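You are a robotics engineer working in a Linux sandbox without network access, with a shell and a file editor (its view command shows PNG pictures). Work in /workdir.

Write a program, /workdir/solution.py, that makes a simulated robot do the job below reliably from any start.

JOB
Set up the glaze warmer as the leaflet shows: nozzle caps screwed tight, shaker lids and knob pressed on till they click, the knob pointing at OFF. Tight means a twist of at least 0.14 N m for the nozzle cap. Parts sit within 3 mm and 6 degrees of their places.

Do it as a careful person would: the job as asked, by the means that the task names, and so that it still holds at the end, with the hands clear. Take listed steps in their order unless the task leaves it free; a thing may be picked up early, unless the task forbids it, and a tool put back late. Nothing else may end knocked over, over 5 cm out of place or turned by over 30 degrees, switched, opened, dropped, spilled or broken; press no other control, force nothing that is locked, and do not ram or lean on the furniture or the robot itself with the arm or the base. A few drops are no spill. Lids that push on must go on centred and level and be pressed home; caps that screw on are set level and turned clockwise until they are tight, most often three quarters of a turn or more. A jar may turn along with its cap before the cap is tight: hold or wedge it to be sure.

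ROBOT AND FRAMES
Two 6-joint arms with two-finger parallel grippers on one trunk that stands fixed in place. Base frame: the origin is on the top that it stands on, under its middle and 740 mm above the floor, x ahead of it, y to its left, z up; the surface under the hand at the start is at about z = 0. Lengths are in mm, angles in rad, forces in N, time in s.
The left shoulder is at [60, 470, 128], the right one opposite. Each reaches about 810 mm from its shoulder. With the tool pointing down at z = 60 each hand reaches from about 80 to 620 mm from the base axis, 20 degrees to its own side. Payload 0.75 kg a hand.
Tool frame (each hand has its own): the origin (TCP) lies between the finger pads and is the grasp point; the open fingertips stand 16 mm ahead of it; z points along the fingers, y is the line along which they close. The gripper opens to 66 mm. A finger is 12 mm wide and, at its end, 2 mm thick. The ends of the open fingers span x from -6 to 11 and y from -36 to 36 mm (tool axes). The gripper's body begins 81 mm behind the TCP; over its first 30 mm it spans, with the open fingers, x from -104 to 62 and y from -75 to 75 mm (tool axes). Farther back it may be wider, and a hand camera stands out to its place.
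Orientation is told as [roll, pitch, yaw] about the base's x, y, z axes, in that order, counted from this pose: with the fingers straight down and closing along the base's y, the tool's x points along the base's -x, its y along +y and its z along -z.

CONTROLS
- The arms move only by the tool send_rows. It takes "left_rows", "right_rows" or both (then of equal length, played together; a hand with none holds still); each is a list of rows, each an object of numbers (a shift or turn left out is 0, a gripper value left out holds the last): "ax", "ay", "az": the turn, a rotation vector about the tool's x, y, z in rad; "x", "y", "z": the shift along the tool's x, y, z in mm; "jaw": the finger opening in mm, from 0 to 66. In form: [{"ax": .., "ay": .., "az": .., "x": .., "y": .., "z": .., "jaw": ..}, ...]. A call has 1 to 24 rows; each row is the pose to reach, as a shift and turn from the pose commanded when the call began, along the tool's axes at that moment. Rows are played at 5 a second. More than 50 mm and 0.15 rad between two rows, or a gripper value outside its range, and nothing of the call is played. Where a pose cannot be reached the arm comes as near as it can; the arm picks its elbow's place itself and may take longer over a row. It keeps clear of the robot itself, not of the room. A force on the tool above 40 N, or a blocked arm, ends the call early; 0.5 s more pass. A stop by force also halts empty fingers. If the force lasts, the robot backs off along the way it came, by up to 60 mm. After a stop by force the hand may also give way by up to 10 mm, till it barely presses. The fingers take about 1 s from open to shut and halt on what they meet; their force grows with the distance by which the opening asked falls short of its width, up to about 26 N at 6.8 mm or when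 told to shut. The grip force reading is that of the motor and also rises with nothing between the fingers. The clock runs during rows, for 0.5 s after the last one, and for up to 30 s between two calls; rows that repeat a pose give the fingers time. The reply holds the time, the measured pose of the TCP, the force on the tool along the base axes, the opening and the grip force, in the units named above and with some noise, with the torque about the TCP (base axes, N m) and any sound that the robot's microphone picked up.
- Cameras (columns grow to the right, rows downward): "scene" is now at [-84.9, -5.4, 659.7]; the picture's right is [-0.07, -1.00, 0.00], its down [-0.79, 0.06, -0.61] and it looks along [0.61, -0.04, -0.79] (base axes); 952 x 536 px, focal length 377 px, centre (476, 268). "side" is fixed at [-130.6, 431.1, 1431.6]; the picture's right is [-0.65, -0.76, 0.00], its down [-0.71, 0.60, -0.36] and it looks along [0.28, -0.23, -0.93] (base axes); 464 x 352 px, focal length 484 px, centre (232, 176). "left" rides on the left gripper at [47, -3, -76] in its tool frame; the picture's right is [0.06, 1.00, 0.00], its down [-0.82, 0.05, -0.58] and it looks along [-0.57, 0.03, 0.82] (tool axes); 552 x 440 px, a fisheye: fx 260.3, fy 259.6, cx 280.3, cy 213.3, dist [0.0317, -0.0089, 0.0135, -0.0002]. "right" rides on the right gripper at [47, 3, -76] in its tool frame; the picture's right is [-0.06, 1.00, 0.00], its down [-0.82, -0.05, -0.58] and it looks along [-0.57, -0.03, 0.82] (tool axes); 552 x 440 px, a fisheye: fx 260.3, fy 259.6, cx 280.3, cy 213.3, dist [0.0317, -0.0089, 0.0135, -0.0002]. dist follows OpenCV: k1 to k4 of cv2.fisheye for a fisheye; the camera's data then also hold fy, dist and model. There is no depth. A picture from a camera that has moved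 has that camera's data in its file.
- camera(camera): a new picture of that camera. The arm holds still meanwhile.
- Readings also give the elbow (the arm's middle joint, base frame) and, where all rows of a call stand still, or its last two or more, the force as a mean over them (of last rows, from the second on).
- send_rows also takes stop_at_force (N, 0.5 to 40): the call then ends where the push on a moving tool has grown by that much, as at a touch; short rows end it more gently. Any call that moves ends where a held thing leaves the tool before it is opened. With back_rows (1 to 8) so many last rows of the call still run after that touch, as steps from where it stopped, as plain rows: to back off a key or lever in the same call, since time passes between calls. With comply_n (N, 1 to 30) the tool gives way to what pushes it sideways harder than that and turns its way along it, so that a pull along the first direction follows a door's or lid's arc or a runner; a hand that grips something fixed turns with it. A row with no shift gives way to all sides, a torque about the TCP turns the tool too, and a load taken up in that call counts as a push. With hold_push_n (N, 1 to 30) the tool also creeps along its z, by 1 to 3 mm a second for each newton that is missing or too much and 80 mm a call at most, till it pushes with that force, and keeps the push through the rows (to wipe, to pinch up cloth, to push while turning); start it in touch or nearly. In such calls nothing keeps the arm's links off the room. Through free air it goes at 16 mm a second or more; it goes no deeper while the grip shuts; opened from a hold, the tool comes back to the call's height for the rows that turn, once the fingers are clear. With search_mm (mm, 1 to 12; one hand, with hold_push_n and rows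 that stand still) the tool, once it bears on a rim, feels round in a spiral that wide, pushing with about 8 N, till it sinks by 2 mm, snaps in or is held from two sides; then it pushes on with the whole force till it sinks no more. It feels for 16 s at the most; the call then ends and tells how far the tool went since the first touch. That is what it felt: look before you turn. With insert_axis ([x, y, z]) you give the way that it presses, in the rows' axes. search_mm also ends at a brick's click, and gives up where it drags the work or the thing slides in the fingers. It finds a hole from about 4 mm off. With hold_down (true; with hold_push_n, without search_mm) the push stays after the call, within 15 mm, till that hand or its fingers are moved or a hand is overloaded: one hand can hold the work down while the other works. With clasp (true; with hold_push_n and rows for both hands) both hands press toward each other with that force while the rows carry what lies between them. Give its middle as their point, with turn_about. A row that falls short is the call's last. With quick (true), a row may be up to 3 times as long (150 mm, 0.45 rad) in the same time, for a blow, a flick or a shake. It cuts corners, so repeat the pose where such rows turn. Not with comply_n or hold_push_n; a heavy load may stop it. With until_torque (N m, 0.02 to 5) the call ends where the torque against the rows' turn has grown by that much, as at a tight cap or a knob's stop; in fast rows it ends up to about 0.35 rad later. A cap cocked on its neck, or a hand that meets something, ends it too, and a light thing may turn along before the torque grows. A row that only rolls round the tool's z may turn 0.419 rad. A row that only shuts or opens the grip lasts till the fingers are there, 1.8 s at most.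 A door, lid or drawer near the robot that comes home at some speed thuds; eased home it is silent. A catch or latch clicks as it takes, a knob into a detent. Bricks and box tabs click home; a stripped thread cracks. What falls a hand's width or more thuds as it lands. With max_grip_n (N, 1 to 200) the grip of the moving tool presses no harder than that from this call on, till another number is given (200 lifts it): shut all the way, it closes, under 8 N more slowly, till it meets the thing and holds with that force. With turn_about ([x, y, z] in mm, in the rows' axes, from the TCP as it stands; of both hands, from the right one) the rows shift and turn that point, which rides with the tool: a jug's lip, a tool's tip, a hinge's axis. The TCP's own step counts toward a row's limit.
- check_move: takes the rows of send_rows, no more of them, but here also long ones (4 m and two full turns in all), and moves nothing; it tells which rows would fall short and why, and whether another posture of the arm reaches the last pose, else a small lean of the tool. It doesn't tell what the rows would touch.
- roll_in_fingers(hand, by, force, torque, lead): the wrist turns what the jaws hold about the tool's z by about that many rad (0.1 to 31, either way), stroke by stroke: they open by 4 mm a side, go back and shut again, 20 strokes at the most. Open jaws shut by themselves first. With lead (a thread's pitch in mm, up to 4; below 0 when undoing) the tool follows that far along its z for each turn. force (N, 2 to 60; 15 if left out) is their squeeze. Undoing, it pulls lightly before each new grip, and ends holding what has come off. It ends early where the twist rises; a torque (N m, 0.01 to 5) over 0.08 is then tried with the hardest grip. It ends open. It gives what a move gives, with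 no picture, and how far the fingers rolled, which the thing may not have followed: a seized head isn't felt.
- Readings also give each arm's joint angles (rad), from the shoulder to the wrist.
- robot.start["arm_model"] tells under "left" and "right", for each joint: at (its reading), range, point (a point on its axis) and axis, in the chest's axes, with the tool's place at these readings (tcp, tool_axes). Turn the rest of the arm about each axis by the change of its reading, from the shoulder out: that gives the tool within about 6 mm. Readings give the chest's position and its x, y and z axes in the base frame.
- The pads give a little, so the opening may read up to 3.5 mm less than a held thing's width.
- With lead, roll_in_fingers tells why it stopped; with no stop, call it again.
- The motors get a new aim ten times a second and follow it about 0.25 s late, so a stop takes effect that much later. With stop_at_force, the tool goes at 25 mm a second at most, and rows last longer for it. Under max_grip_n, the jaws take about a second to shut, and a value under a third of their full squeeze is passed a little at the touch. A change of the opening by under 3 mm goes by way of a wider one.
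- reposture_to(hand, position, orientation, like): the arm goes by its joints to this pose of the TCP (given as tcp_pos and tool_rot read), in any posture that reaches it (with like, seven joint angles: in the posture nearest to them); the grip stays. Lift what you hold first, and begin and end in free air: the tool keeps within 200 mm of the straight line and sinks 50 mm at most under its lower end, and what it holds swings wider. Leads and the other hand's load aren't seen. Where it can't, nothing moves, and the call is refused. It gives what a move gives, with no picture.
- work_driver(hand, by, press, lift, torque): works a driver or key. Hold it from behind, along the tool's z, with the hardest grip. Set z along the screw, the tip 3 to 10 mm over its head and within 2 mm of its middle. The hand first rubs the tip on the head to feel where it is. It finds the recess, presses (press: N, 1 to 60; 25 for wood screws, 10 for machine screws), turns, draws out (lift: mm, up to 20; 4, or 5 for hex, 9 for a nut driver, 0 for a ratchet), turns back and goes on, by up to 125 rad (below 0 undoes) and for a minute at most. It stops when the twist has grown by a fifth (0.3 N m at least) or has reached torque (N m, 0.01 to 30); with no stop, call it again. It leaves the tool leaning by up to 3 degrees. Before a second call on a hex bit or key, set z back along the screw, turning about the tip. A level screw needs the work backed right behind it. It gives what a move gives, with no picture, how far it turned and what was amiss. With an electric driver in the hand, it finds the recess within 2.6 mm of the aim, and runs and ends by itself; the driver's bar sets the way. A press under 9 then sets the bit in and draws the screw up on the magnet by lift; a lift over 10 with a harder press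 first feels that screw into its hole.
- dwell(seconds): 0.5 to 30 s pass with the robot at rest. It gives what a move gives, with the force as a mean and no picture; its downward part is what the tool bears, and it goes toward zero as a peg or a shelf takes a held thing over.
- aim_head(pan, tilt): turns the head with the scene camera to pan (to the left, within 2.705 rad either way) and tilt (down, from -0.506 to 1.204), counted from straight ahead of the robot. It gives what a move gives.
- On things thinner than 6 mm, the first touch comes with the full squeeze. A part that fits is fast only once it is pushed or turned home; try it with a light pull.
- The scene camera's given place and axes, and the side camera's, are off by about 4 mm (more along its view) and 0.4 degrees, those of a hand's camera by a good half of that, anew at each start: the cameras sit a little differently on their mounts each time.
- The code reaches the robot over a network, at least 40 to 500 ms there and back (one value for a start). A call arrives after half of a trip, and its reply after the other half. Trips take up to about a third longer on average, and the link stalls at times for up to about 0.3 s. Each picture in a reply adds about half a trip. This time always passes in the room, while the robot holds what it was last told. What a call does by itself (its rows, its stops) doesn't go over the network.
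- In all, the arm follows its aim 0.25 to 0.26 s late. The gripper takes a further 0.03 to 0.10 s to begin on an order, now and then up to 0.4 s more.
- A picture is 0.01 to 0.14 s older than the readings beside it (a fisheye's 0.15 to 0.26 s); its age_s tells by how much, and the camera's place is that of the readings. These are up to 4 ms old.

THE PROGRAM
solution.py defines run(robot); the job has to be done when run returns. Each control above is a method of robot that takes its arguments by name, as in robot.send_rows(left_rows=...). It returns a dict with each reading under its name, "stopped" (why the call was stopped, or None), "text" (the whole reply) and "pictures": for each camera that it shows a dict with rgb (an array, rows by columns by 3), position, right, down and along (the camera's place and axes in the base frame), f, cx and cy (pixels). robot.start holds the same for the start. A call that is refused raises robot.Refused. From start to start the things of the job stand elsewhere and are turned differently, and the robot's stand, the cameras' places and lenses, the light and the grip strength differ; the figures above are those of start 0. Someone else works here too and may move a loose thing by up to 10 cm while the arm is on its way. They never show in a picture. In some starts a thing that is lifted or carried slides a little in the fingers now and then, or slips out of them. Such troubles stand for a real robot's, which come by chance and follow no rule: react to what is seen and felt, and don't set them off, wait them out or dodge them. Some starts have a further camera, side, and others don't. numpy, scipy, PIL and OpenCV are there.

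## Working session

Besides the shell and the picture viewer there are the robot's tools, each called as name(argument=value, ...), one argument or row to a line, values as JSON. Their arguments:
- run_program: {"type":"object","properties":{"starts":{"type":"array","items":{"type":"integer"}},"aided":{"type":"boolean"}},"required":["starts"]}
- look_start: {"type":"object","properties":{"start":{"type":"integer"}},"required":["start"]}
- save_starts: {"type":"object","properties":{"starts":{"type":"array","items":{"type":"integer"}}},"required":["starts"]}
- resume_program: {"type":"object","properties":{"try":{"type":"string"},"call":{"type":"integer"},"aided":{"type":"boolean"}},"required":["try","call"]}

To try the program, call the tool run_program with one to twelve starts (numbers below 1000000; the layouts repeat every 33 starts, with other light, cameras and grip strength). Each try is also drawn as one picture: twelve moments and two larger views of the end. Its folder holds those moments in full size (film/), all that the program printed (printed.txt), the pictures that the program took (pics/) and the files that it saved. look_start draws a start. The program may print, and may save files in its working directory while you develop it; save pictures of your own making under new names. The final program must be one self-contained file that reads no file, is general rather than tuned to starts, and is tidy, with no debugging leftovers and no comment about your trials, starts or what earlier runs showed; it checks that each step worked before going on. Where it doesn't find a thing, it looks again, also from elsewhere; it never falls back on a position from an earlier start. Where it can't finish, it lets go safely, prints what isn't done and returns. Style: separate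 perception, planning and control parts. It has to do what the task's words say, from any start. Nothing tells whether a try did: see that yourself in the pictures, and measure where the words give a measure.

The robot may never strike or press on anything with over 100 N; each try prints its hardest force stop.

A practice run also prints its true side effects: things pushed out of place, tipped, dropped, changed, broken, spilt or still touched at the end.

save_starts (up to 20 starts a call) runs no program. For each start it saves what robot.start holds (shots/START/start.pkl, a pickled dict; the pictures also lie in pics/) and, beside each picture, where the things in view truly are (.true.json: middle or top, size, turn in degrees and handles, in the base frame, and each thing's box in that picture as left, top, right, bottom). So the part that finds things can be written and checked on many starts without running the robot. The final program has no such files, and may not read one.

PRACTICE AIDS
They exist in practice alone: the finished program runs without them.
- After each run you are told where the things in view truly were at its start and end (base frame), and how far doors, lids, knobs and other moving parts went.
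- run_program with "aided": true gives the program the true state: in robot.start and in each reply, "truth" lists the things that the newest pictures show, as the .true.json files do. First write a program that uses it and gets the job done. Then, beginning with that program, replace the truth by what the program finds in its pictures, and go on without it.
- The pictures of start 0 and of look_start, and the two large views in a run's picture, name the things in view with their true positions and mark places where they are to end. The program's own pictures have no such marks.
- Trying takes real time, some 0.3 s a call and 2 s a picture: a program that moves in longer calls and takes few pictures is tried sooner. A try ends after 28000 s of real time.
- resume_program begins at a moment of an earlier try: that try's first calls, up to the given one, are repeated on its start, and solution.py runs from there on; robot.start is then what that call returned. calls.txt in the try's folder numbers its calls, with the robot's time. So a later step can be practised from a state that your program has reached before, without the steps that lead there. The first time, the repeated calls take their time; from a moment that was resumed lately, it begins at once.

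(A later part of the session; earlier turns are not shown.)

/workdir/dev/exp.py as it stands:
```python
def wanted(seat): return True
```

View /workdir/runs/018_start1007/film.png

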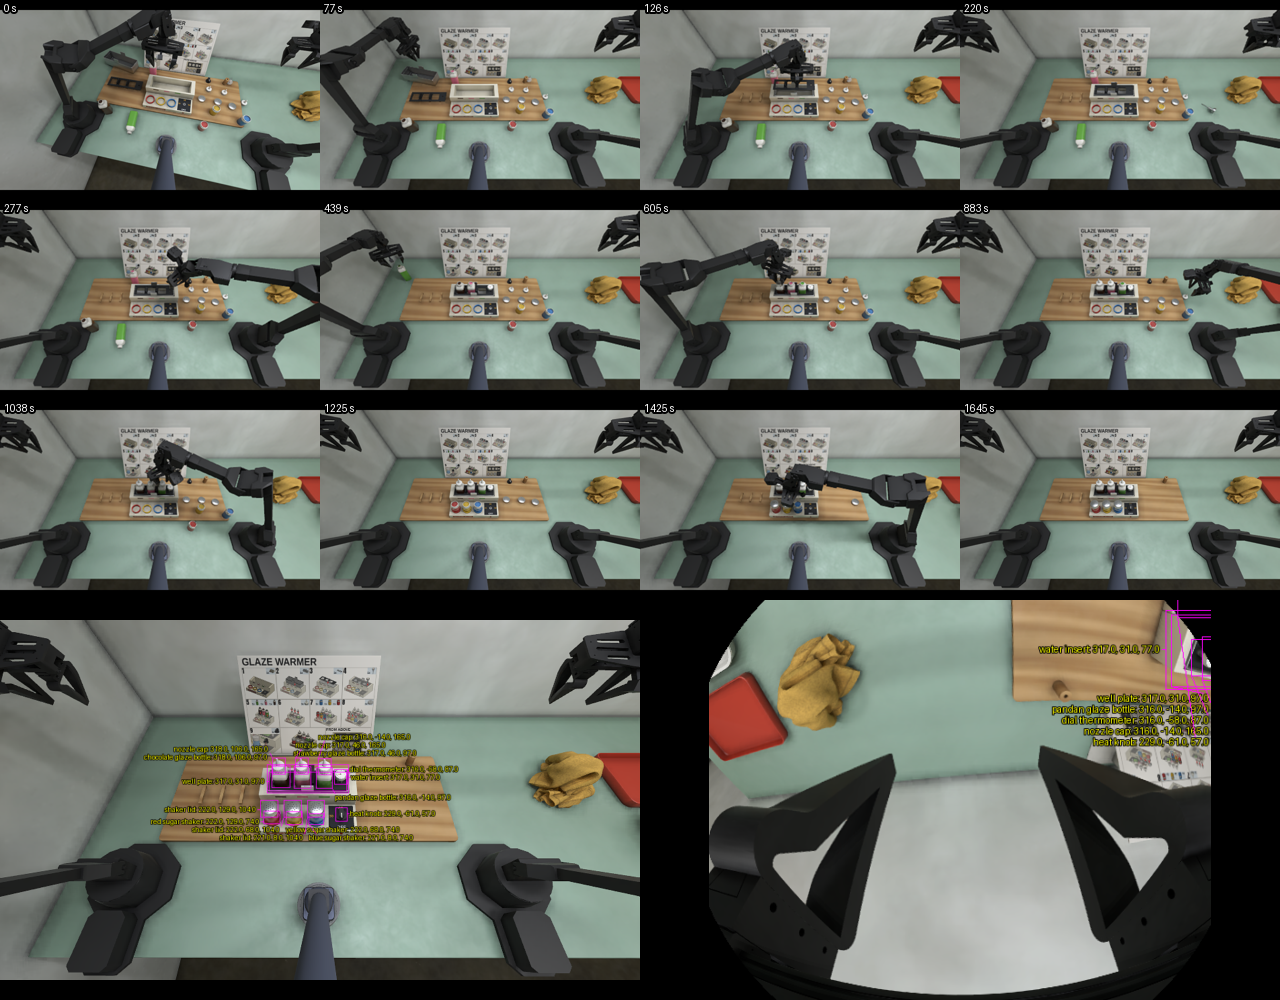

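run_program(
  starts=[1012,1013,1014,1015,1016,1017,1018,1019,1020,1021,1022,1023],
)

```text
start 1012: the program ran to its end; ended at 1425 s after 770 calls; force stops 0; side effects: none; picture: runs/019_start1012/film.png
truly, at the start (base frame, mm): water insert middle [475.0, 365.0, 55.0], turned -90.0 degrees; well plate middle [370.0, 365.0, 31.0], turned -90.0 degrees; chocolate glaze bottle middle [154.0, -60.0, 21.0], turned 120.0 degrees; strawberry glaze bottle middle [185.0, 298.0, 59.0], turned -108.0 degrees; pandan glaze bottle middle [103.0, -145.0, 59.0], turned 161.0 degrees; red sugar shaker middle [239.0, -108.0, 42.0], turned -124.0 degrees; yellow sugar shaker middle [171.0, -197.0, 20.0], turned 89.0 degrees; blue sugar shaker middle [165.0, -266.0, 20.0], turned -92.0 degrees; dial thermometer middle [521.0, -304.0, 20.0], turned 69.0 degrees; nozzle cap middle [423.0, -108.0, 33.0], turned -6.0 degrees; nozzle cap middle [449.0, -196.0, 33.0], turned -18.0 degrees; nozzle cap middle [391.0, -358.0, 21.0], turned -112.0 degrees; shaker lid middle [337.0, -125.0, 20.0], turned -1.0 degrees; shaker lid middle [347.0, -203.0, 20.0], turned -90.0 degrees; shaker lid middle [330.0, -323.0, 20.0], turned 9.0 degrees; heat knob middle [513.0, -178.0, 23.0], turned 159.0 degrees
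truly, at the end (base frame, mm): water insert middle [367.0, 80.0, 77.0], turned -91.0 degrees; well plate middle [367.0, 80.0, 97.0], turned -91.0 degrees; chocolate glaze bottle middle [368.0, 155.0, 97.0], turned -1.0 degrees; strawberry glaze bottle middle [367.0, 95.0, 97.0], turned 179.0 degrees; pandan glaze bottle middle [367.0, 35.0, 97.0], turned 176.0 degrees; red sugar shaker middle [271.0, 178.0, 74.0], turned -110.0 degrees; yellow sugar shaker middle [272.0, 117.0, 74.0], turned 34.0 degrees; blue sugar shaker middle [272.0, 58.0, 74.0], turned -143.0 degrees; dial thermometer middle [366.0, -9.0, 87.0], turned 161.0 degrees; nozzle cap middle [368.0, 155.0, 165.0], turned 39.0 degrees; nozzle cap middle [367.0, 95.0, 165.0], turned 50.0 degrees; nozzle cap middle [367.0, 35.0, 165.0], turned -139.0 degrees; shaker lid middle [271.0, 178.0, 104.0], turned 88.0 degrees; shaker lid middle [272.0, 117.0, 104.0], turned 29.0 degrees; shaker lid middle [272.0, 58.0, 104.0], turned 41.0 degrees; heat knob middle [279.0, -12.0, 57.0], turned -90.0 degrees
The cap of the chocolate bottle binds at 0.39 N m.
The cap of the strawberry bottle binds at 0.28 N m.
The cap of the pandan bottle binds at 0.32 N m.
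The glaze warmer is set up.

start 1013: the program ran to its end; ended at 1541 s after 792 calls; force stops 0; side effects: none; picture: runs/019_start1013/film.png
truly, at the start (base frame, mm): water insert middle [509.0, 373.0, 51.0], turned -105.0 degrees; well plate middle [320.0, 315.0, 31.0], turned -90.0 degrees; chocolate glaze bottle middle [357.0, 575.0, 21.0], turned 147.0 degrees; strawberry glaze bottle middle [434.0, 88.0, 71.0], turned -76.0 degrees; pandan glaze bottle middle [57.0, 214.0, 21.0], turned -30.0 degrees; red sugar shaker middle [113.0, -162.0, 20.0], turned -90.0 degrees; yellow sugar shaker middle [194.0, -244.0, 42.0], turned 110.0 degrees; blue sugar shaker middle [220.0, -381.0, 42.0], turned 80.0 degrees; dial thermometer middle [380.0, -434.0, 10.0], turned -20.0 degrees; nozzle cap middle [407.0, -148.0, 33.0], turned -12.0 degrees; nozzle cap middle [385.0, -231.0, 33.0], turned 39.0 degrees; nozzle cap middle [371.0, -353.0, 33.0], turned -87.0 degrees; shaker lid middle [297.0, -175.0, 20.0], turned -90.0 degrees; shaker lid middle [289.0, -287.0, 20.0], turned 113.0 degrees; shaker lid middle [308.0, -400.0, 16.0], turned 9.0 degrees; heat knob middle [444.0, -200.0, 23.0], turned -90.0 degrees
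truly, at the end (base frame, mm): water insert middle [318.0, 30.0, 77.0], turned -91.0 degrees; well plate middle [318.0, 30.0, 97.0], turned -91.0 degrees; chocolate glaze bottle middle [319.0, 105.0, 97.0], turned 179.0 degrees; strawberry glaze bottle middle [318.0, 45.0, 97.0], turned -91.0 degrees; pandan glaze bottle middle [317.0, -15.0, 97.0], turned -4.0 degrees; red sugar shaker middle [222.0, 128.0, 74.0], turned -91.0 degrees; yellow sugar shaker middle [222.0, 67.0, 74.0], turned 113.0 degrees; blue sugar shaker middle [221.0, 8.0, 74.0], turned 165.0 degrees; dial thermometer middle [317.0, -58.0, 87.0], turned -150.0 degrees; nozzle cap middle [319.0, 105.0, 165.0], turned -60.0 degrees; nozzle cap middle [318.0, 45.0, 165.0], turned 68.0 degrees; nozzle cap middle [317.0, -15.0, 165.0], turned -47.0 degrees; shaker lid middle [222.0, 128.0, 104.0], turned -125.0 degrees; shaker lid middle [222.0, 67.0, 104.0], turned 126.0 degrees; shaker lid middle [221.0, 8.0, 104.0], turned 177.0 degrees; heat knob middle [230.0, -62.0, 57.0], turned -90.0 degrees
Setback: stopped in row 8 (left hand): the held thing left the tool; the commanded pose is now the measured one.
The cap of the chocolate bottle binds at 0.42 N m.
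The cap of the strawberry bottle binds at 0.28 N m.
The cap of the pandan bottle binds at 0.28 N m.
The glaze warmer is set up.

start 1014: the program ran to its end; ended at 1719 s after 858 calls; force stops 0; side effects: none; picture: runs/019_start1014/film.png
truly, at the start (base frame, mm): water insert middle [475.0, 265.0, 55.0], turned -90.0 degrees; well plate middle [370.0, 265.0, 31.0], turned -90.0 degrees; chocolate glaze bottle middle [110.0, 175.0, 21.0], turned 114.0 degrees; strawberry glaze bottle middle [184.0, 325.0, 59.0], turned 88.0 degrees; pandan glaze bottle middle [321.0, 501.0, 21.0], turned 6.0 degrees; red sugar shaker middle [284.0, -225.0, 42.0], turned 159.0 degrees; yellow sugar shaker middle [237.0, -300.0, 42.0], turned 64.0 degrees; blue sugar shaker middle [269.0, -434.0, 42.0], turned 170.0 degrees; dial thermometer middle [425.0, -437.0, 17.0], turned 56.0 degrees; nozzle cap middle [406.0, -236.0, 33.0], turned 137.0 degrees; nozzle cap middle [470.0, -306.0, 33.0], turned -90.0 degrees; nozzle cap middle [501.0, -400.0, 33.0], turned -33.0 degrees; shaker lid middle [347.0, -225.0, 20.0], turned -90.0 degrees; shaker lid middle [351.0, -337.0, 20.0], turned 104.0 degrees; shaker lid middle [372.0, -448.0, 17.0], turned -128.0 degrees; heat knob middle [586.0, -282.0, 11.0], turned 171.0 degrees
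truly, at the end (base frame, mm): water insert middle [368.0, -19.0, 77.0], turned -90.0 degrees; well plate middle [368.0, -18.0, 97.0], turned -90.0 degrees; chocolate glaze bottle middle [368.0, 56.0, 97.0], turned 179.0 degrees; strawberry glaze bottle middle [368.0, -4.0, 97.0], turned 179.0 degrees; pandan glaze bottle middle [368.0, -64.0, 97.0], turned -90.0 degrees; red sugar shaker middle [272.0, 78.0, 74.0], turned 172.0 degrees; yellow sugar shaker middle [272.0, 18.0, 74.0], turned 130.0 degrees; blue sugar shaker middle [272.0, -42.0, 74.0], turned -83.0 degrees; dial thermometer middle [368.0, -106.0, 87.0], turned -17.0 degrees; nozzle cap middle [368.0, 56.0, 165.0], turned 120.0 degrees; nozzle cap middle [368.0, -4.0, 165.0], turned -17.0 degrees; nozzle cap middle [368.0, -64.0, 165.0], turned -13.0 degrees; shaker lid middle [272.0, 78.0, 104.0], turned -52.0 degrees; shaker lid middle [272.0, 18.0, 104.0], turned -127.0 degrees; shaker lid middle [272.0, -42.0, 104.0], turned 14.0 degrees; heat knob middle [279.0, -112.0, 57.0], turned -90.0 degrees
Setback: stopped in row 11 (left hand): the held thing left the tool; the commanded pose is now the measured one.
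Setback: the pandan bottle has slid in the fingers.
Setback: stopped in row 11 (right hand): the held thing left the tool; the commanded pose is now the measured one.
The cap of the chocolate bottle binds at 0.47 N m.
The cap of the strawberry bottle binds at 0.51 N m.
The cap of the pandan bottle binds at 0.30 N m.
Setback: the thermometer doesn't sit in its place.
The glaze warmer is set up.

start 1015: the program ran to its end; ended at 1450 s after 830 calls; force stops 0; side effects: none; picture: runs/019_start1015/film.png
truly, at the start (base frame, mm): water insert middle [475.0, 265.0, 55.0], turned -90.0 degrees; well plate middle [370.0, 265.0, 31.0], turned -90.0 degrees; chocolate glaze bottle middle [121.0, 267.0, 26.0], turned 91.0 degrees; strawberry glaze bottle middle [281.0, 154.0, 71.0], turned -96.0 degrees; pandan glaze bottle middle [461.0, 44.0, 71.0], turned -127.0 degrees; red sugar shaker middle [192.0, -227.0, 30.0], turned -105.0 degrees; yellow sugar shaker middle [168.0, -325.0, 20.0], turned 93.0 degrees; blue sugar shaker middle [257.0, -488.0, 20.0], turned 1.0 degrees; dial thermometer middle [351.0, -223.0, 22.0], turned -66.0 degrees; nozzle cap middle [427.0, -213.0, 33.0], turned -136.0 degrees; nozzle cap middle [407.0, -283.0, 33.0], turned -57.0 degrees; nozzle cap middle [425.0, -381.0, 33.0], turned -90.0 degrees; shaker lid middle [282.0, -239.0, 20.0], turned 99.0 degrees; shaker lid middle [347.0, -303.0, 20.0], turned -90.0 degrees; shaker lid middle [288.0, -370.0, 20.0], turned 114.0 degrees; heat knob middle [464.0, -142.0, 23.0], turned -46.0 degrees
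truly, at the end (base frame, mm): water insert middle [367.0, -19.0, 77.0], turned -91.0 degrees; well plate middle [367.0, -20.0, 97.0], turned -91.0 degrees; chocolate glaze bottle middle [368.0, 56.0, 97.0], turned 89.0 degrees; strawberry glaze bottle middle [368.0, -5.0, 97.0], turned -91.0 degrees; pandan glaze bottle middle [367.0, -65.0, 97.0], turned -94.0 degrees; red sugar shaker middle [272.0, 78.0, 74.0], turned -116.0 degrees; yellow sugar shaker middle [272.0, 17.0, 74.0], turned 5.0 degrees; blue sugar shaker middle [271.0, -42.0, 74.0], turned -68.0 degrees; dial thermometer middle [367.0, -109.0, 87.0], turned -126.0 degrees; nozzle cap middle [368.0, 56.0, 165.0], turned 174.0 degrees; nozzle cap middle [368.0, -5.0, 165.0], turned -18.0 degrees; nozzle cap middle [367.0, -65.0, 165.0], turned 32.0 degrees; shaker lid middle [272.0, 78.0, 104.0], turned 106.0 degrees; shaker lid middle [272.0, 17.0, 104.0], turned -3.0 degrees; shaker lid middle [271.0, -42.0, 104.0], turned -172.0 degrees; heat knob middle [279.0, -112.0, 57.0], turned -89.0 degrees
Setback: the chocolate bottle isn't where it was.
The cap of the chocolate bottle binds at 0.36 N m.
The cap of the strawberry bottle binds at 0.37 N m.
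The cap of the pandan bottle binds at 0.32 N m.
The glaze warmer is set up.

start 1016: the program ran to its end; ended at 1348 s after 725 calls; force stops 0; side effects: none; picture: runs/019_start1016/film.png
truly, at the start (base frame, mm): water insert middle [519.0, 306.0, 52.0], turned -4.0 degrees; well plate middle [320.0, 315.0, 31.0], turned -90.0 degrees; chocolate glaze bottle middle [129.0, 194.0, 59.0], turned 135.0 degrees; strawberry glaze bottle middle [202.0, 476.0, 59.0], turned -65.0 degrees; pandan glaze bottle middle [195.0, 347.0, 71.0], turned 174.0 degrees; red sugar shaker middle [139.0, -178.0, 30.0], turned 131.0 degrees; yellow sugar shaker middle [231.0, -228.0, 42.0], turned -7.0 degrees; blue sugar shaker middle [114.0, -317.0, 20.0], turned -93.0 degrees; dial thermometer middle [212.0, -396.0, 15.0], turned -69.0 degrees; nozzle cap middle [412.0, -152.0, 33.0], turned -95.0 degrees; nozzle cap middle [386.0, -304.0, 33.0], turned -19.0 degrees; nozzle cap middle [324.0, -411.0, 21.0], turned 142.0 degrees; shaker lid middle [297.0, -175.0, 20.0], turned -90.0 degrees; shaker lid middle [297.0, -253.0, 20.0], turned -90.0 degrees; shaker lid middle [287.0, -338.0, 20.0], turned -141.0 degrees; heat knob middle [443.0, -200.0, 23.0], turned -90.0 degrees
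truly, at the end (base frame, mm): water insert middle [318.0, 29.0, 77.0], turned 90.0 degrees; well plate middle [318.0, 28.0, 97.0], turned -91.0 degrees; chocolate glaze bottle middle [319.0, 104.0, 97.0], turned 89.0 degrees; strawberry glaze bottle middle [319.0, 43.0, 97.0], turned 178.0 degrees; pandan glaze bottle middle [318.0, -17.0, 97.0], turned 177.0 degrees; red sugar shaker middle [222.0, 128.0, 74.0], turned 168.0 degrees; yellow sugar shaker middle [222.0, 68.0, 74.0], turned 9.0 degrees; blue sugar shaker middle [222.0, 8.0, 74.0], turned 57.0 degrees; dial thermometer middle [317.0, -61.0, 87.0], turned 174.0 degrees; nozzle cap middle [319.0, 104.0, 165.0], turned -109.0 degrees; nozzle cap middle [319.0, 43.0, 165.0], turned 14.0 degrees; nozzle cap middle [318.0, -17.0, 165.0], turned 116.0 degrees; shaker lid middle [222.0, 128.0, 104.0], turned -114.0 degrees; shaker lid middle [222.0, 68.0, 104.0], turned -46.0 degrees; shaker lid middle [222.0, 8.0, 104.0], turned -103.0 degrees; heat knob middle [229.0, -62.0, 57.0], turned -90.0 degrees
The cap of the chocolate bottle binds at 0.29 N m.
The cap of the strawberry bottle binds at 0.39 N m.
The cap of the pandan bottle binds at 0.35 N m.
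The glaze warmer is set up.

start 1017: the program ran to its end; ended at 1309 s after 591 calls; force stops 0; side effects: none; picture: runs/019_start1017/film.png
truly, at the start (base frame, mm): water insert middle [425.0, 315.0, 55.0], turned -90.0 degrees; well plate middle [320.0, 315.0, 31.0], turned -90.0 degrees; chocolate glaze bottle middle [196.0, 211.0, 71.0], turned 113.0 degrees; strawberry glaze bottle middle [73.0, 329.0, 21.0], turned -169.0 degrees; pandan glaze bottle middle [185.0, 276.0, 71.0], turned -12.0 degrees; red sugar shaker middle [217.0, -175.0, 42.0], turned -90.0 degrees; yellow sugar shaker middle [203.0, -273.0, 42.0], turned 89.0 degrees; blue sugar shaker middle [228.0, -328.0, 42.0], turned 1.0 degrees; dial thermometer middle [143.0, -231.0, 10.0], turned -32.0 degrees; nozzle cap middle [380.0, -200.0, 33.0], turned 26.0 degrees; nozzle cap middle [375.0, -253.0, 33.0], turned -90.0 degrees; nozzle cap middle [409.0, -439.0, 11.0], turned -176.0 degrees; shaker lid middle [297.0, -175.0, 20.0], turned -90.0 degrees; shaker lid middle [297.0, -253.0, 20.0], turned -90.0 degrees; shaker lid middle [326.0, -412.0, 8.0], turned -88.0 degrees; heat knob middle [453.0, -142.0, 23.0], turned -23.0 degrees
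truly, at the end (base frame, mm): water insert middle [318.0, 31.0, 77.0], turned -90.0 degrees; well plate middle [318.0, 31.0, 97.0], turned -91.0 degrees; chocolate glaze bottle middle [318.0, 106.0, 97.0], turned 90.0 degrees; strawberry glaze bottle middle [73.0, 329.0, 21.0], turned -169.0 degrees; pandan glaze bottle middle [317.0, -14.0, 97.0], turned -4.0 degrees; red sugar shaker middle [222.0, 128.0, 74.0], turned -132.0 degrees; yellow sugar shaker middle [222.0, 68.0, 74.0], turned 79.0 degrees; blue sugar shaker middle [222.0, 7.0, 74.0], turned 70.0 degrees; dial thermometer middle [317.0, -57.0, 87.0], turned 134.0 degrees; nozzle cap middle [318.0, 106.0, 165.0], turned -7.0 degrees; nozzle cap middle [317.0, -14.0, 165.0], turned -65.0 degrees; nozzle cap middle [409.0, -439.0, 11.0], turned -176.0 degrees; shaker lid middle [222.0, 128.0, 104.0], turned -114.0 degrees; shaker lid middle [222.0, 68.0, 104.0], turned -80.0 degrees; shaker lid middle [222.0, 7.0, 104.0], turned -96.0 degrees; heat knob middle [230.0, -62.0, 57.0], turned -91.0 degrees
Setback: a pose was out of reach.
Setback: a pose was out of reach.
Setback: a pose was out of reach.
Setback: a pose was out of reach.
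Setback: a pose was out of reach.
Setback: a pose was out of reach.
Setback: a pose was out of reach.
Setback: a pose was out of reach.
Setback: a pose was out of reach.
The cap of the chocolate bottle binds at 0.39 N m.
The cap of the pandan bottle binds at 0.32 N m.
Not done: strawberry bottle, cap of the strawberry bottle

start 1018: the program ran to its end; ended at 1638 s after 708 calls; force stops 0; side effects: none; picture: runs/019_start1018/film.png
truly, at the start (base frame, mm): water insert middle [488.0, 420.0, 55.0], turned -74.0 degrees; well plate middle [370.0, 365.0, 31.0], turned -90.0 degrees; chocolate glaze bottle middle [249.0, 529.0, 59.0], turned -108.0 degrees; strawberry glaze bottle middle [172.0, 298.0, 59.0], turned -96.0 degrees; pandan glaze bottle middle [501.0, 117.0, 71.0], turned 104.0 degrees; red sugar shaker middle [188.0, -117.0, 30.0], turned -178.0 degrees; yellow sugar shaker middle [157.0, -188.0, 20.0], turned 85.0 degrees; blue sugar shaker middle [265.0, -330.0, 42.0], turned 111.0 degrees; dial thermometer middle [498.0, -4.0, 22.0], turned -67.0 degrees; nozzle cap middle [451.0, -83.0, 33.0], turned -138.0 degrees; nozzle cap middle [452.0, -202.0, 33.0], turned -89.0 degrees; nozzle cap middle [413.0, -358.0, 26.0], turned 168.0 degrees; shaker lid middle [331.0, -93.0, 20.0], turned -96.0 degrees; shaker lid middle [368.0, -192.0, 20.0], turned 64.0 degrees; shaker lid middle [347.0, -281.0, 20.0], turned -90.0 degrees; heat knob middle [570.0, -161.0, 11.0], turned 157.0 degrees
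truly, at the end (base frame, mm): water insert middle [367.0, 80.0, 77.0], turned -91.0 degrees; well plate middle [367.0, 81.0, 97.0], turned -91.0 degrees; chocolate glaze bottle middle [368.0, 155.0, 97.0], turned 179.0 degrees; strawberry glaze bottle middle [367.0, 95.0, 97.0], turned -91.0 degrees; pandan glaze bottle middle [366.0, 36.0, 97.0], turned 86.0 degrees; red sugar shaker middle [271.0, 178.0, 74.0], turned -156.0 degrees; yellow sugar shaker middle [271.0, 118.0, 74.0], turned -59.0 degrees; blue sugar shaker middle [272.0, 58.0, 74.0], turned 136.0 degrees; dial thermometer middle [366.0, -8.0, 87.0], turned 90.0 degrees; nozzle cap middle [368.0, 155.0, 165.0], turned -21.0 degrees; nozzle cap middle [367.0, 95.0, 165.0], turned -27.0 degrees; nozzle cap middle [366.0, 36.0, 165.0], turned -47.0 degrees; shaker lid middle [271.0, 178.0, 104.0], turned -46.0 degrees; shaker lid middle [271.0, 118.0, 104.0], turned 61.0 degrees; shaker lid middle [272.0, 58.0, 104.0], turned -44.0 degrees; heat knob middle [279.0, -12.0, 57.0], turned -91.0 degrees
The cap of the chocolate bottle binds at 0.29 N m.
The cap of the strawberry bottle binds at 0.30 N m.
The cap of the pandan bottle binds at 0.31 N m.
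Setback: the shaker lid isn't where it was.
Setback: the heat knob isn't where it was.
The glaze warmer is set up.

start 1019: the program ran to its end; ended at 1344 s after 720 calls; force stops 0; side effects: none; picture: runs/019_start1019/film.png
truly, at the start (base frame, mm): water insert middle [511.0, 407.0, 55.0], turned 65.0 degrees; well plate middle [370.0, 315.0, 31.0], turned -90.0 degrees; chocolate glaze bottle middle [280.0, 488.0, 59.0], turned -68.0 degrees; strawberry glaze bottle middle [149.0, 343.0, 21.0], turned 46.0 degrees; pandan glaze bottle middle [188.0, 66.0, 59.0], turned 131.0 degrees; red sugar shaker middle [267.0, -175.0, 42.0], turned -90.0 degrees; yellow sugar shaker middle [247.0, -243.0, 42.0], turned -50.0 degrees; blue sugar shaker middle [280.0, -341.0, 42.0], turned 19.0 degrees; dial thermometer middle [217.0, -410.0, 10.0], turned 72.0 degrees; nozzle cap middle [457.0, -122.0, 33.0], turned -69.0 degrees; nozzle cap middle [440.0, -283.0, 33.0], turned 93.0 degrees; nozzle cap middle [480.0, -377.0, 33.0], turned -33.0 degrees; shaker lid middle [417.0, -221.0, 20.0], turned 95.0 degrees; shaker lid middle [347.0, -253.0, 20.0], turned -90.0 degrees; shaker lid middle [364.0, -387.0, 20.0], turned 144.0 degrees; heat knob middle [575.0, -225.0, 11.0], turned -91.0 degrees
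truly, at the end (base frame, mm): water insert middle [367.0, 30.0, 77.0], turned -90.0 degrees; well plate middle [367.0, 30.0, 97.0], turned -91.0 degrees; chocolate glaze bottle middle [368.0, 105.0, 97.0], turned 179.0 degrees; strawberry glaze bottle middle [367.0, 45.0, 97.0], turned 178.0 degrees; pandan glaze bottle middle [367.0, -15.0, 97.0], turned 176.0 degrees; red sugar shaker middle [272.0, 128.0, 74.0], turned -117.0 degrees; yellow sugar shaker middle [272.0, 68.0, 74.0], turned -46.0 degrees; blue sugar shaker middle [271.0, 8.0, 74.0], turned 101.0 degrees; dial thermometer middle [366.0, -59.0, 87.0], turned 28.0 degrees; nozzle cap middle [368.0, 105.0, 165.0], turned -131.0 degrees; nozzle cap middle [367.0, 45.0, 165.0], turned -180.0 degrees; nozzle cap middle [367.0, -15.0, 165.0], turned 18.0 degrees; shaker lid middle [272.0, 128.0, 104.0], turned 175.0 degrees; shaker lid middle [272.0, 68.0, 104.0], turned -48.0 degrees; shaker lid middle [271.0, 8.0, 104.0], turned -153.0 degrees; heat knob middle [279.0, -62.0, 57.0], turned -91.0 degrees
The cap of the chocolate bottle binds at 0.32 N m.
The cap of the strawberry bottle binds at 0.29 N m.
The cap of the pandan bottle binds at 0.29 N m.
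Setback: a pose was out of reach.
The glaze warmer is set up.

start 1020: the program ran to its end; ended at 1162 s after 656 calls; force stops 0; side effects: none; picture: runs/019_start1020/film.png
truly, at the start (base frame, mm): water insert middle [498.0, 371.0, 53.0], turned -43.0 degrees; well plate middle [320.0, 315.0, 31.0], turned -90.0 degrees; chocolate glaze bottle middle [142.0, 181.0, 59.0], turned -159.0 degrees; strawberry glaze bottle middle [406.0, 79.0, 71.0], turned 71.0 degrees; pandan glaze bottle middle [201.0, 492.0, 59.0], turned 155.0 degrees; red sugar shaker middle [217.0, -175.0, 42.0], turned -90.0 degrees; yellow sugar shaker middle [136.0, -268.0, 30.0], turned 134.0 degrees; blue sugar shaker middle [244.0, -412.0, 30.0], turned 1.0 degrees; dial thermometer middle [518.0, -253.0, 10.0], turned -166.0 degrees; nozzle cap middle [354.0, -165.0, 33.0], turned -11.0 degrees; nozzle cap middle [355.0, -283.0, 33.0], turned 89.0 degrees; nozzle cap middle [385.0, -382.0, 33.0], turned 76.0 degrees; shaker lid middle [281.0, -193.0, 20.0], turned 83.0 degrees; shaker lid middle [297.0, -253.0, 20.0], turned -90.0 degrees; shaker lid middle [297.0, -331.0, 20.0], turned -90.0 degrees; heat knob middle [446.0, -170.0, 23.0], turned -152.0 degrees
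truly, at the end (base frame, mm): water insert middle [316.0, 30.0, 77.0], turned -91.0 degrees; well plate middle [316.0, 30.0, 97.0], turned -91.0 degrees; chocolate glaze bottle middle [318.0, 105.0, 97.0], turned 178.0 degrees; strawberry glaze bottle middle [317.0, 45.0, 97.0], turned -2.0 degrees; pandan glaze bottle middle [316.0, -15.0, 97.0], turned -94.0 degrees; red sugar shaker middle [221.0, 130.0, 74.0], turned -138.0 degrees; yellow sugar shaker middle [220.0, 70.0, 74.0], turned 80.0 degrees; blue sugar shaker middle [220.0, 10.0, 74.0], turned 103.0 degrees; dial thermometer middle [315.0, -59.0, 87.0], turned 62.0 degrees; nozzle cap middle [318.0, 105.0, 165.0], turned -152.0 degrees; nozzle cap middle [317.0, 45.0, 165.0], turned 82.0 degrees; nozzle cap middle [316.0, -15.0, 165.0], turned 97.0 degrees; shaker lid middle [221.0, 130.0, 104.0], turned 155.0 degrees; shaker lid middle [220.0, 70.0, 104.0], turned -99.0 degrees; shaker lid middle [220.0, 10.0, 104.0], turned 2.0 degrees; heat knob middle [227.0, -60.0, 57.0], turned -91.0 degrees
The cap of the chocolate bottle binds at 0.29 N m.
The cap of the strawberry bottle binds at 0.35 N m.
The cap of the pandan bottle binds at 0.34 N m.
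Setback: the shaker lid isn't where it was.
Setback: the shaker lid isn't where it was.
The glaze warmer is set up.

start 1021: the program ran to its end; ended at 1352 s after 711 calls; force stops 0; side effects: none; picture: runs/019_start1021/film.png
truly, at the start (base frame, mm): water insert middle [555.0, 360.0, 53.0], turned -180.0 degrees; well plate middle [370.0, 315.0, 31.0], turned -90.0 degrees; chocolate glaze bottle middle [290.0, 246.0, 71.0], turned 88.0 degrees; strawberry glaze bottle middle [247.0, 399.0, 71.0], turned 160.0 degrees; pandan glaze bottle middle [623.0, 281.0, 21.0], turned -87.0 degrees; red sugar shaker middle [238.0, -157.0, 42.0], turned -121.0 degrees; yellow sugar shaker middle [273.0, -347.0, 42.0], turned -1.0 degrees; blue sugar shaker middle [273.0, -412.0, 30.0], turned -28.0 degrees; dial thermometer middle [524.0, -222.0, 17.0], turned 97.0 degrees; nozzle cap middle [425.0, -175.0, 33.0], turned -90.0 degrees; nozzle cap middle [470.0, -235.0, 33.0], turned -100.0 degrees; nozzle cap middle [446.0, -376.0, 33.0], turned 115.0 degrees; shaker lid middle [347.0, -175.0, 20.0], turned -90.0 degrees; shaker lid middle [309.0, -246.0, 20.0], turned 36.0 degrees; shaker lid middle [350.0, -383.0, 20.0], turned 133.0 degrees; heat knob middle [495.0, -135.0, 23.0], turned -8.0 degrees
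truly, at the end (base frame, mm): water insert middle [366.0, 31.0, 77.0], turned 89.0 degrees; well plate middle [366.0, 31.0, 97.0], turned -91.0 degrees; chocolate glaze bottle middle [368.0, 106.0, 97.0], turned 89.0 degrees; strawberry glaze bottle middle [367.0, 46.0, 97.0], turned -91.0 degrees; pandan glaze bottle middle [366.0, -14.0, 97.0], turned -3.0 degrees; red sugar shaker middle [272.0, 129.0, 74.0], turned -70.0 degrees; yellow sugar shaker middle [271.0, 69.0, 74.0], turned 17.0 degrees; blue sugar shaker middle [271.0, 10.0, 74.0], turned 81.0 degrees; dial thermometer middle [365.0, -58.0, 87.0], turned 83.0 degrees; nozzle cap middle [368.0, 106.0, 165.0], turned 2.0 degrees; nozzle cap middle [367.0, 46.0, 165.0], turned -41.0 degrees; nozzle cap middle [366.0, -14.0, 165.0], turned 162.0 degrees; shaker lid middle [272.0, 129.0, 104.0], turned -98.0 degrees; shaker lid middle [271.0, 69.0, 104.0], turned 88.0 degrees; shaker lid middle [271.0, 10.0, 104.0], turned -174.0 degrees; heat knob middle [278.0, -61.0, 57.0], turned -89.0 degrees
The cap of the chocolate bottle binds at 0.32 N m.
The cap of the strawberry bottle binds at 0.32 N m.
The cap of the pandan bottle binds at 0.40 N m.
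Setback: a pose was out of reach.
The glaze warmer is set up.

start 1022: the program ran to its end; ended at 1326 s after 727 calls; force stops 0; side effects: none; picture: runs/019_start1022/film.png
truly, at the start (base frame, mm): water insert middle [496.0, 409.0, 55.0], turned 89.0 degrees; well plate middle [370.0, 315.0, 31.0], turned -90.0 degrees; chocolate glaze bottle middle [237.0, 395.0, 71.0], turned -140.0 degrees; strawberry glaze bottle middle [256.0, 214.0, 71.0], turned 36.0 degrees; pandan glaze bottle middle [464.0, -7.0, 71.0], turned 10.0 degrees; red sugar shaker middle [183.0, -216.0, 30.0], turned 40.0 degrees; yellow sugar shaker middle [267.0, -253.0, 42.0], turned -90.0 degrees; blue sugar shaker middle [187.0, -359.0, 30.0], turned -114.0 degrees; dial thermometer middle [457.0, -76.0, 22.0], turned -26.0 degrees; nozzle cap middle [414.0, -193.0, 33.0], turned -122.0 degrees; nozzle cap middle [425.0, -253.0, 33.0], turned -90.0 degrees; nozzle cap middle [406.0, -414.0, 21.0], turned 8.0 degrees; shaker lid middle [347.0, -175.0, 20.0], turned -90.0 degrees; shaker lid middle [347.0, -253.0, 20.0], turned -90.0 degrees; shaker lid middle [298.0, -412.0, 8.0], turned 100.0 degrees; heat knob middle [489.0, -224.0, 23.0], turned -104.0 degrees
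truly, at the end (base frame, mm): water insert middle [367.0, 30.0, 77.0], turned 89.0 degrees; well plate middle [367.0, 30.0, 97.0], turned -91.0 degrees; chocolate glaze bottle middle [368.0, 105.0, 97.0], turned 179.0 degrees; strawberry glaze bottle middle [367.0, 45.0, 97.0], turned -1.0 degrees; pandan glaze bottle middle [367.0, -15.0, 97.0], turned -4.0 degrees; red sugar shaker middle [272.0, 128.0, 74.0], turned 17.0 degrees; yellow sugar shaker middle [272.0, 68.0, 74.0], turned -82.0 degrees; blue sugar shaker middle [272.0, 9.0, 74.0], turned -38.0 degrees; dial thermometer middle [367.0, -58.0, 87.0], turned -105.0 degrees; nozzle cap middle [368.0, 105.0, 165.0], turned -48.0 degrees; nozzle cap middle [367.0, 45.0, 165.0], turned -109.0 degrees; nozzle cap middle [367.0, -15.0, 165.0], turned 135.0 degrees; shaker lid middle [272.0, 128.0, 104.0], turned -161.0 degrees; shaker lid middle [272.0, 68.0, 104.0], turned -72.0 degrees; shaker lid middle [272.0, 9.0, 104.0], turned 125.0 degrees; heat knob middle [279.0, -62.0, 57.0], turned -90.0 degrees
The cap of the chocolate bottle binds at 0.39 N m.
The cap of the strawberry bottle binds at 0.30 N m.
The cap of the pandan bottle binds at 0.32 N m.
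The glaze warmer is set up.

start 1023: the program ran to its end; ended at 1371 s after 760 calls; force stops 0; side effects: none; picture: runs/019_start1023/film.png
truly, at the start (base frame, mm): water insert middle [461.0, 375.0, 55.0], turned -77.0 degrees; well plate middle [320.0, 315.0, 31.0], turned -90.0 degrees; chocolate glaze bottle middle [411.0, 160.0, 71.0], turned 77.0 degrees; strawberry glaze bottle middle [141.0, 230.0, 59.0], turned 71.0 degrees; pandan glaze bottle middle [134.0, 84.0, 59.0], turned -109.0 degrees; red sugar shaker middle [121.0, -190.0, 20.0], turned 90.0 degrees; yellow sugar shaker middle [107.0, -263.0, 20.0], turned 89.0 degrees; blue sugar shaker middle [148.0, -353.0, 30.0], turned -110.0 degrees; dial thermometer middle [464.0, -387.0, 15.0], turned 0.0 degrees; nozzle cap middle [375.0, -175.0, 33.0], turned -90.0 degrees; nozzle cap middle [375.0, -253.0, 33.0], turned -90.0 degrees; nozzle cap middle [384.0, -442.0, 12.0], turned 133.0 degrees; shaker lid middle [297.0, -175.0, 20.0], turned -90.0 degrees; shaker lid middle [310.0, -245.0, 20.0], turned 115.0 degrees; shaker lid middle [258.0, -375.0, 20.0], turned 140.0 degrees; heat knob middle [436.0, -228.0, 23.0], turned 78.0 degrees
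truly, at the end (base frame, mm): water insert middle [317.0, 30.0, 77.0], turned -91.0 degrees; well plate middle [317.0, 30.0, 97.0], turned -91.0 degrees; chocolate glaze bottle middle [318.0, 105.0, 97.0], turned -1.0 degrees; strawberry glaze bottle middle [317.0, 45.0, 97.0], turned 89.0 degrees; pandan glaze bottle middle [316.0, -15.0, 97.0], turned -94.0 degrees; red sugar shaker middle [222.0, 128.0, 74.0], turned 59.0 degrees; yellow sugar shaker middle [222.0, 68.0, 74.0], turned -101.0 degrees; blue sugar shaker middle [221.0, 8.0, 74.0], turned 39.0 degrees; dial thermometer middle [315.0, -58.0, 87.0], turned -129.0 degrees; nozzle cap middle [318.0, 105.0, 165.0], turned -160.0 degrees; nozzle cap middle [317.0, 45.0, 165.0], turned -58.0 degrees; nozzle cap middle [316.0, -15.0, 165.0], turned 121.0 degrees; shaker lid middle [222.0, 128.0, 104.0], turned -17.0 degrees; shaker lid middle [222.0, 68.0, 104.0], turned 127.0 degrees; shaker lid middle [221.0, 8.0, 104.0], turned -165.0 degrees; heat knob middle [229.0, -61.0, 57.0], turned -91.0 degrees
The cap of the chocolate bottle binds at 0.37 N m.
The cap of the strawberry bottle binds at 0.38 N m.
The cap of the pandan bottle binds at 0.40 N m.
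Setback: a pose was out of reach.
The glaze warmer is set up.
```

View /workdir/runs/019_start1017/film.png

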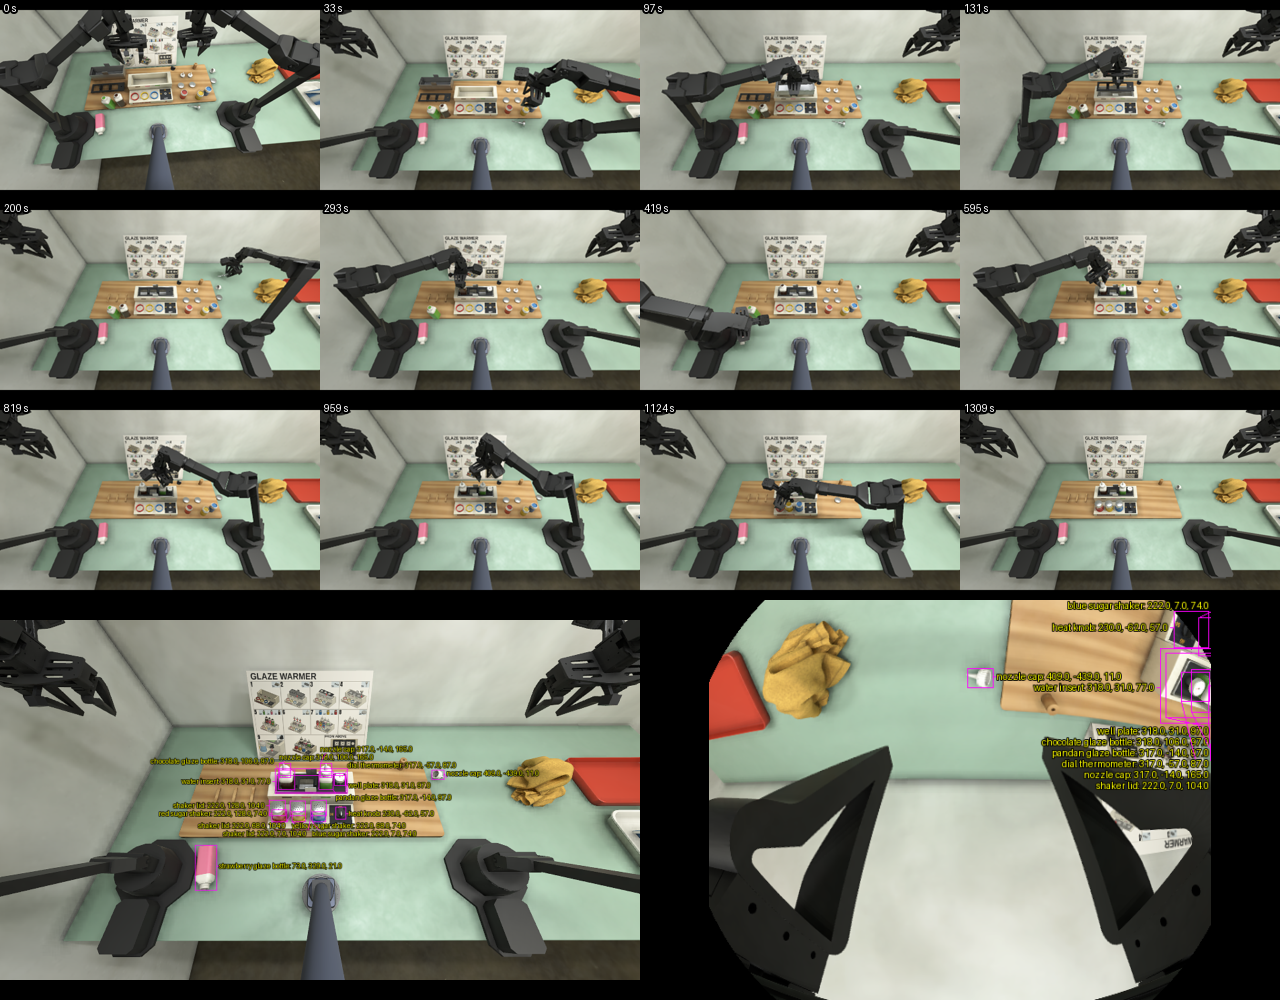

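```bash
cd /workdir && wc -l src/*.py && cat dev/make.py
```

```text
   301 src/a_geometry.py
    54 src/b_colours.py
   261 src/b_models.py
   281 src/c_picture.py
   208 src/d_world.py
   358 src/e_search.py
   259 src/f_eyes.py
   513 src/g_plan.py
   155 src/h_control.py
   509 src/i_job.py
  2899 total
import glob,re,sys,pickle,json,os
s=''.join(open(f).read() for f in sorted(glob.glob('/workdir/src/*.py')))
if sys.argv[1:]:
    if not os.path.exists('/workdir/dev/starts.txt'): open('/workdir/dev/starts.txt','w').write(repr({tuple(pickle.load(open(f'/workdir/shots/{k}/start.pkl','rb'))['left_tcp_pos']):k for k in range(40)}))
    s=s.replace('#D ','')+'\nSTARTS='+open('/workdir/dev/starts.txt').read()+open('/workdir/dev/hook.py').read()+open('/workdir/dev/exp.py').read()
else: s=re.sub(r'(?m)^ *#D .*\n','',s)
open('/workdir/solution.py','w').write(s); compile(s,'solution.py','exec'); print(len(s.split('\n')),'lines')
```

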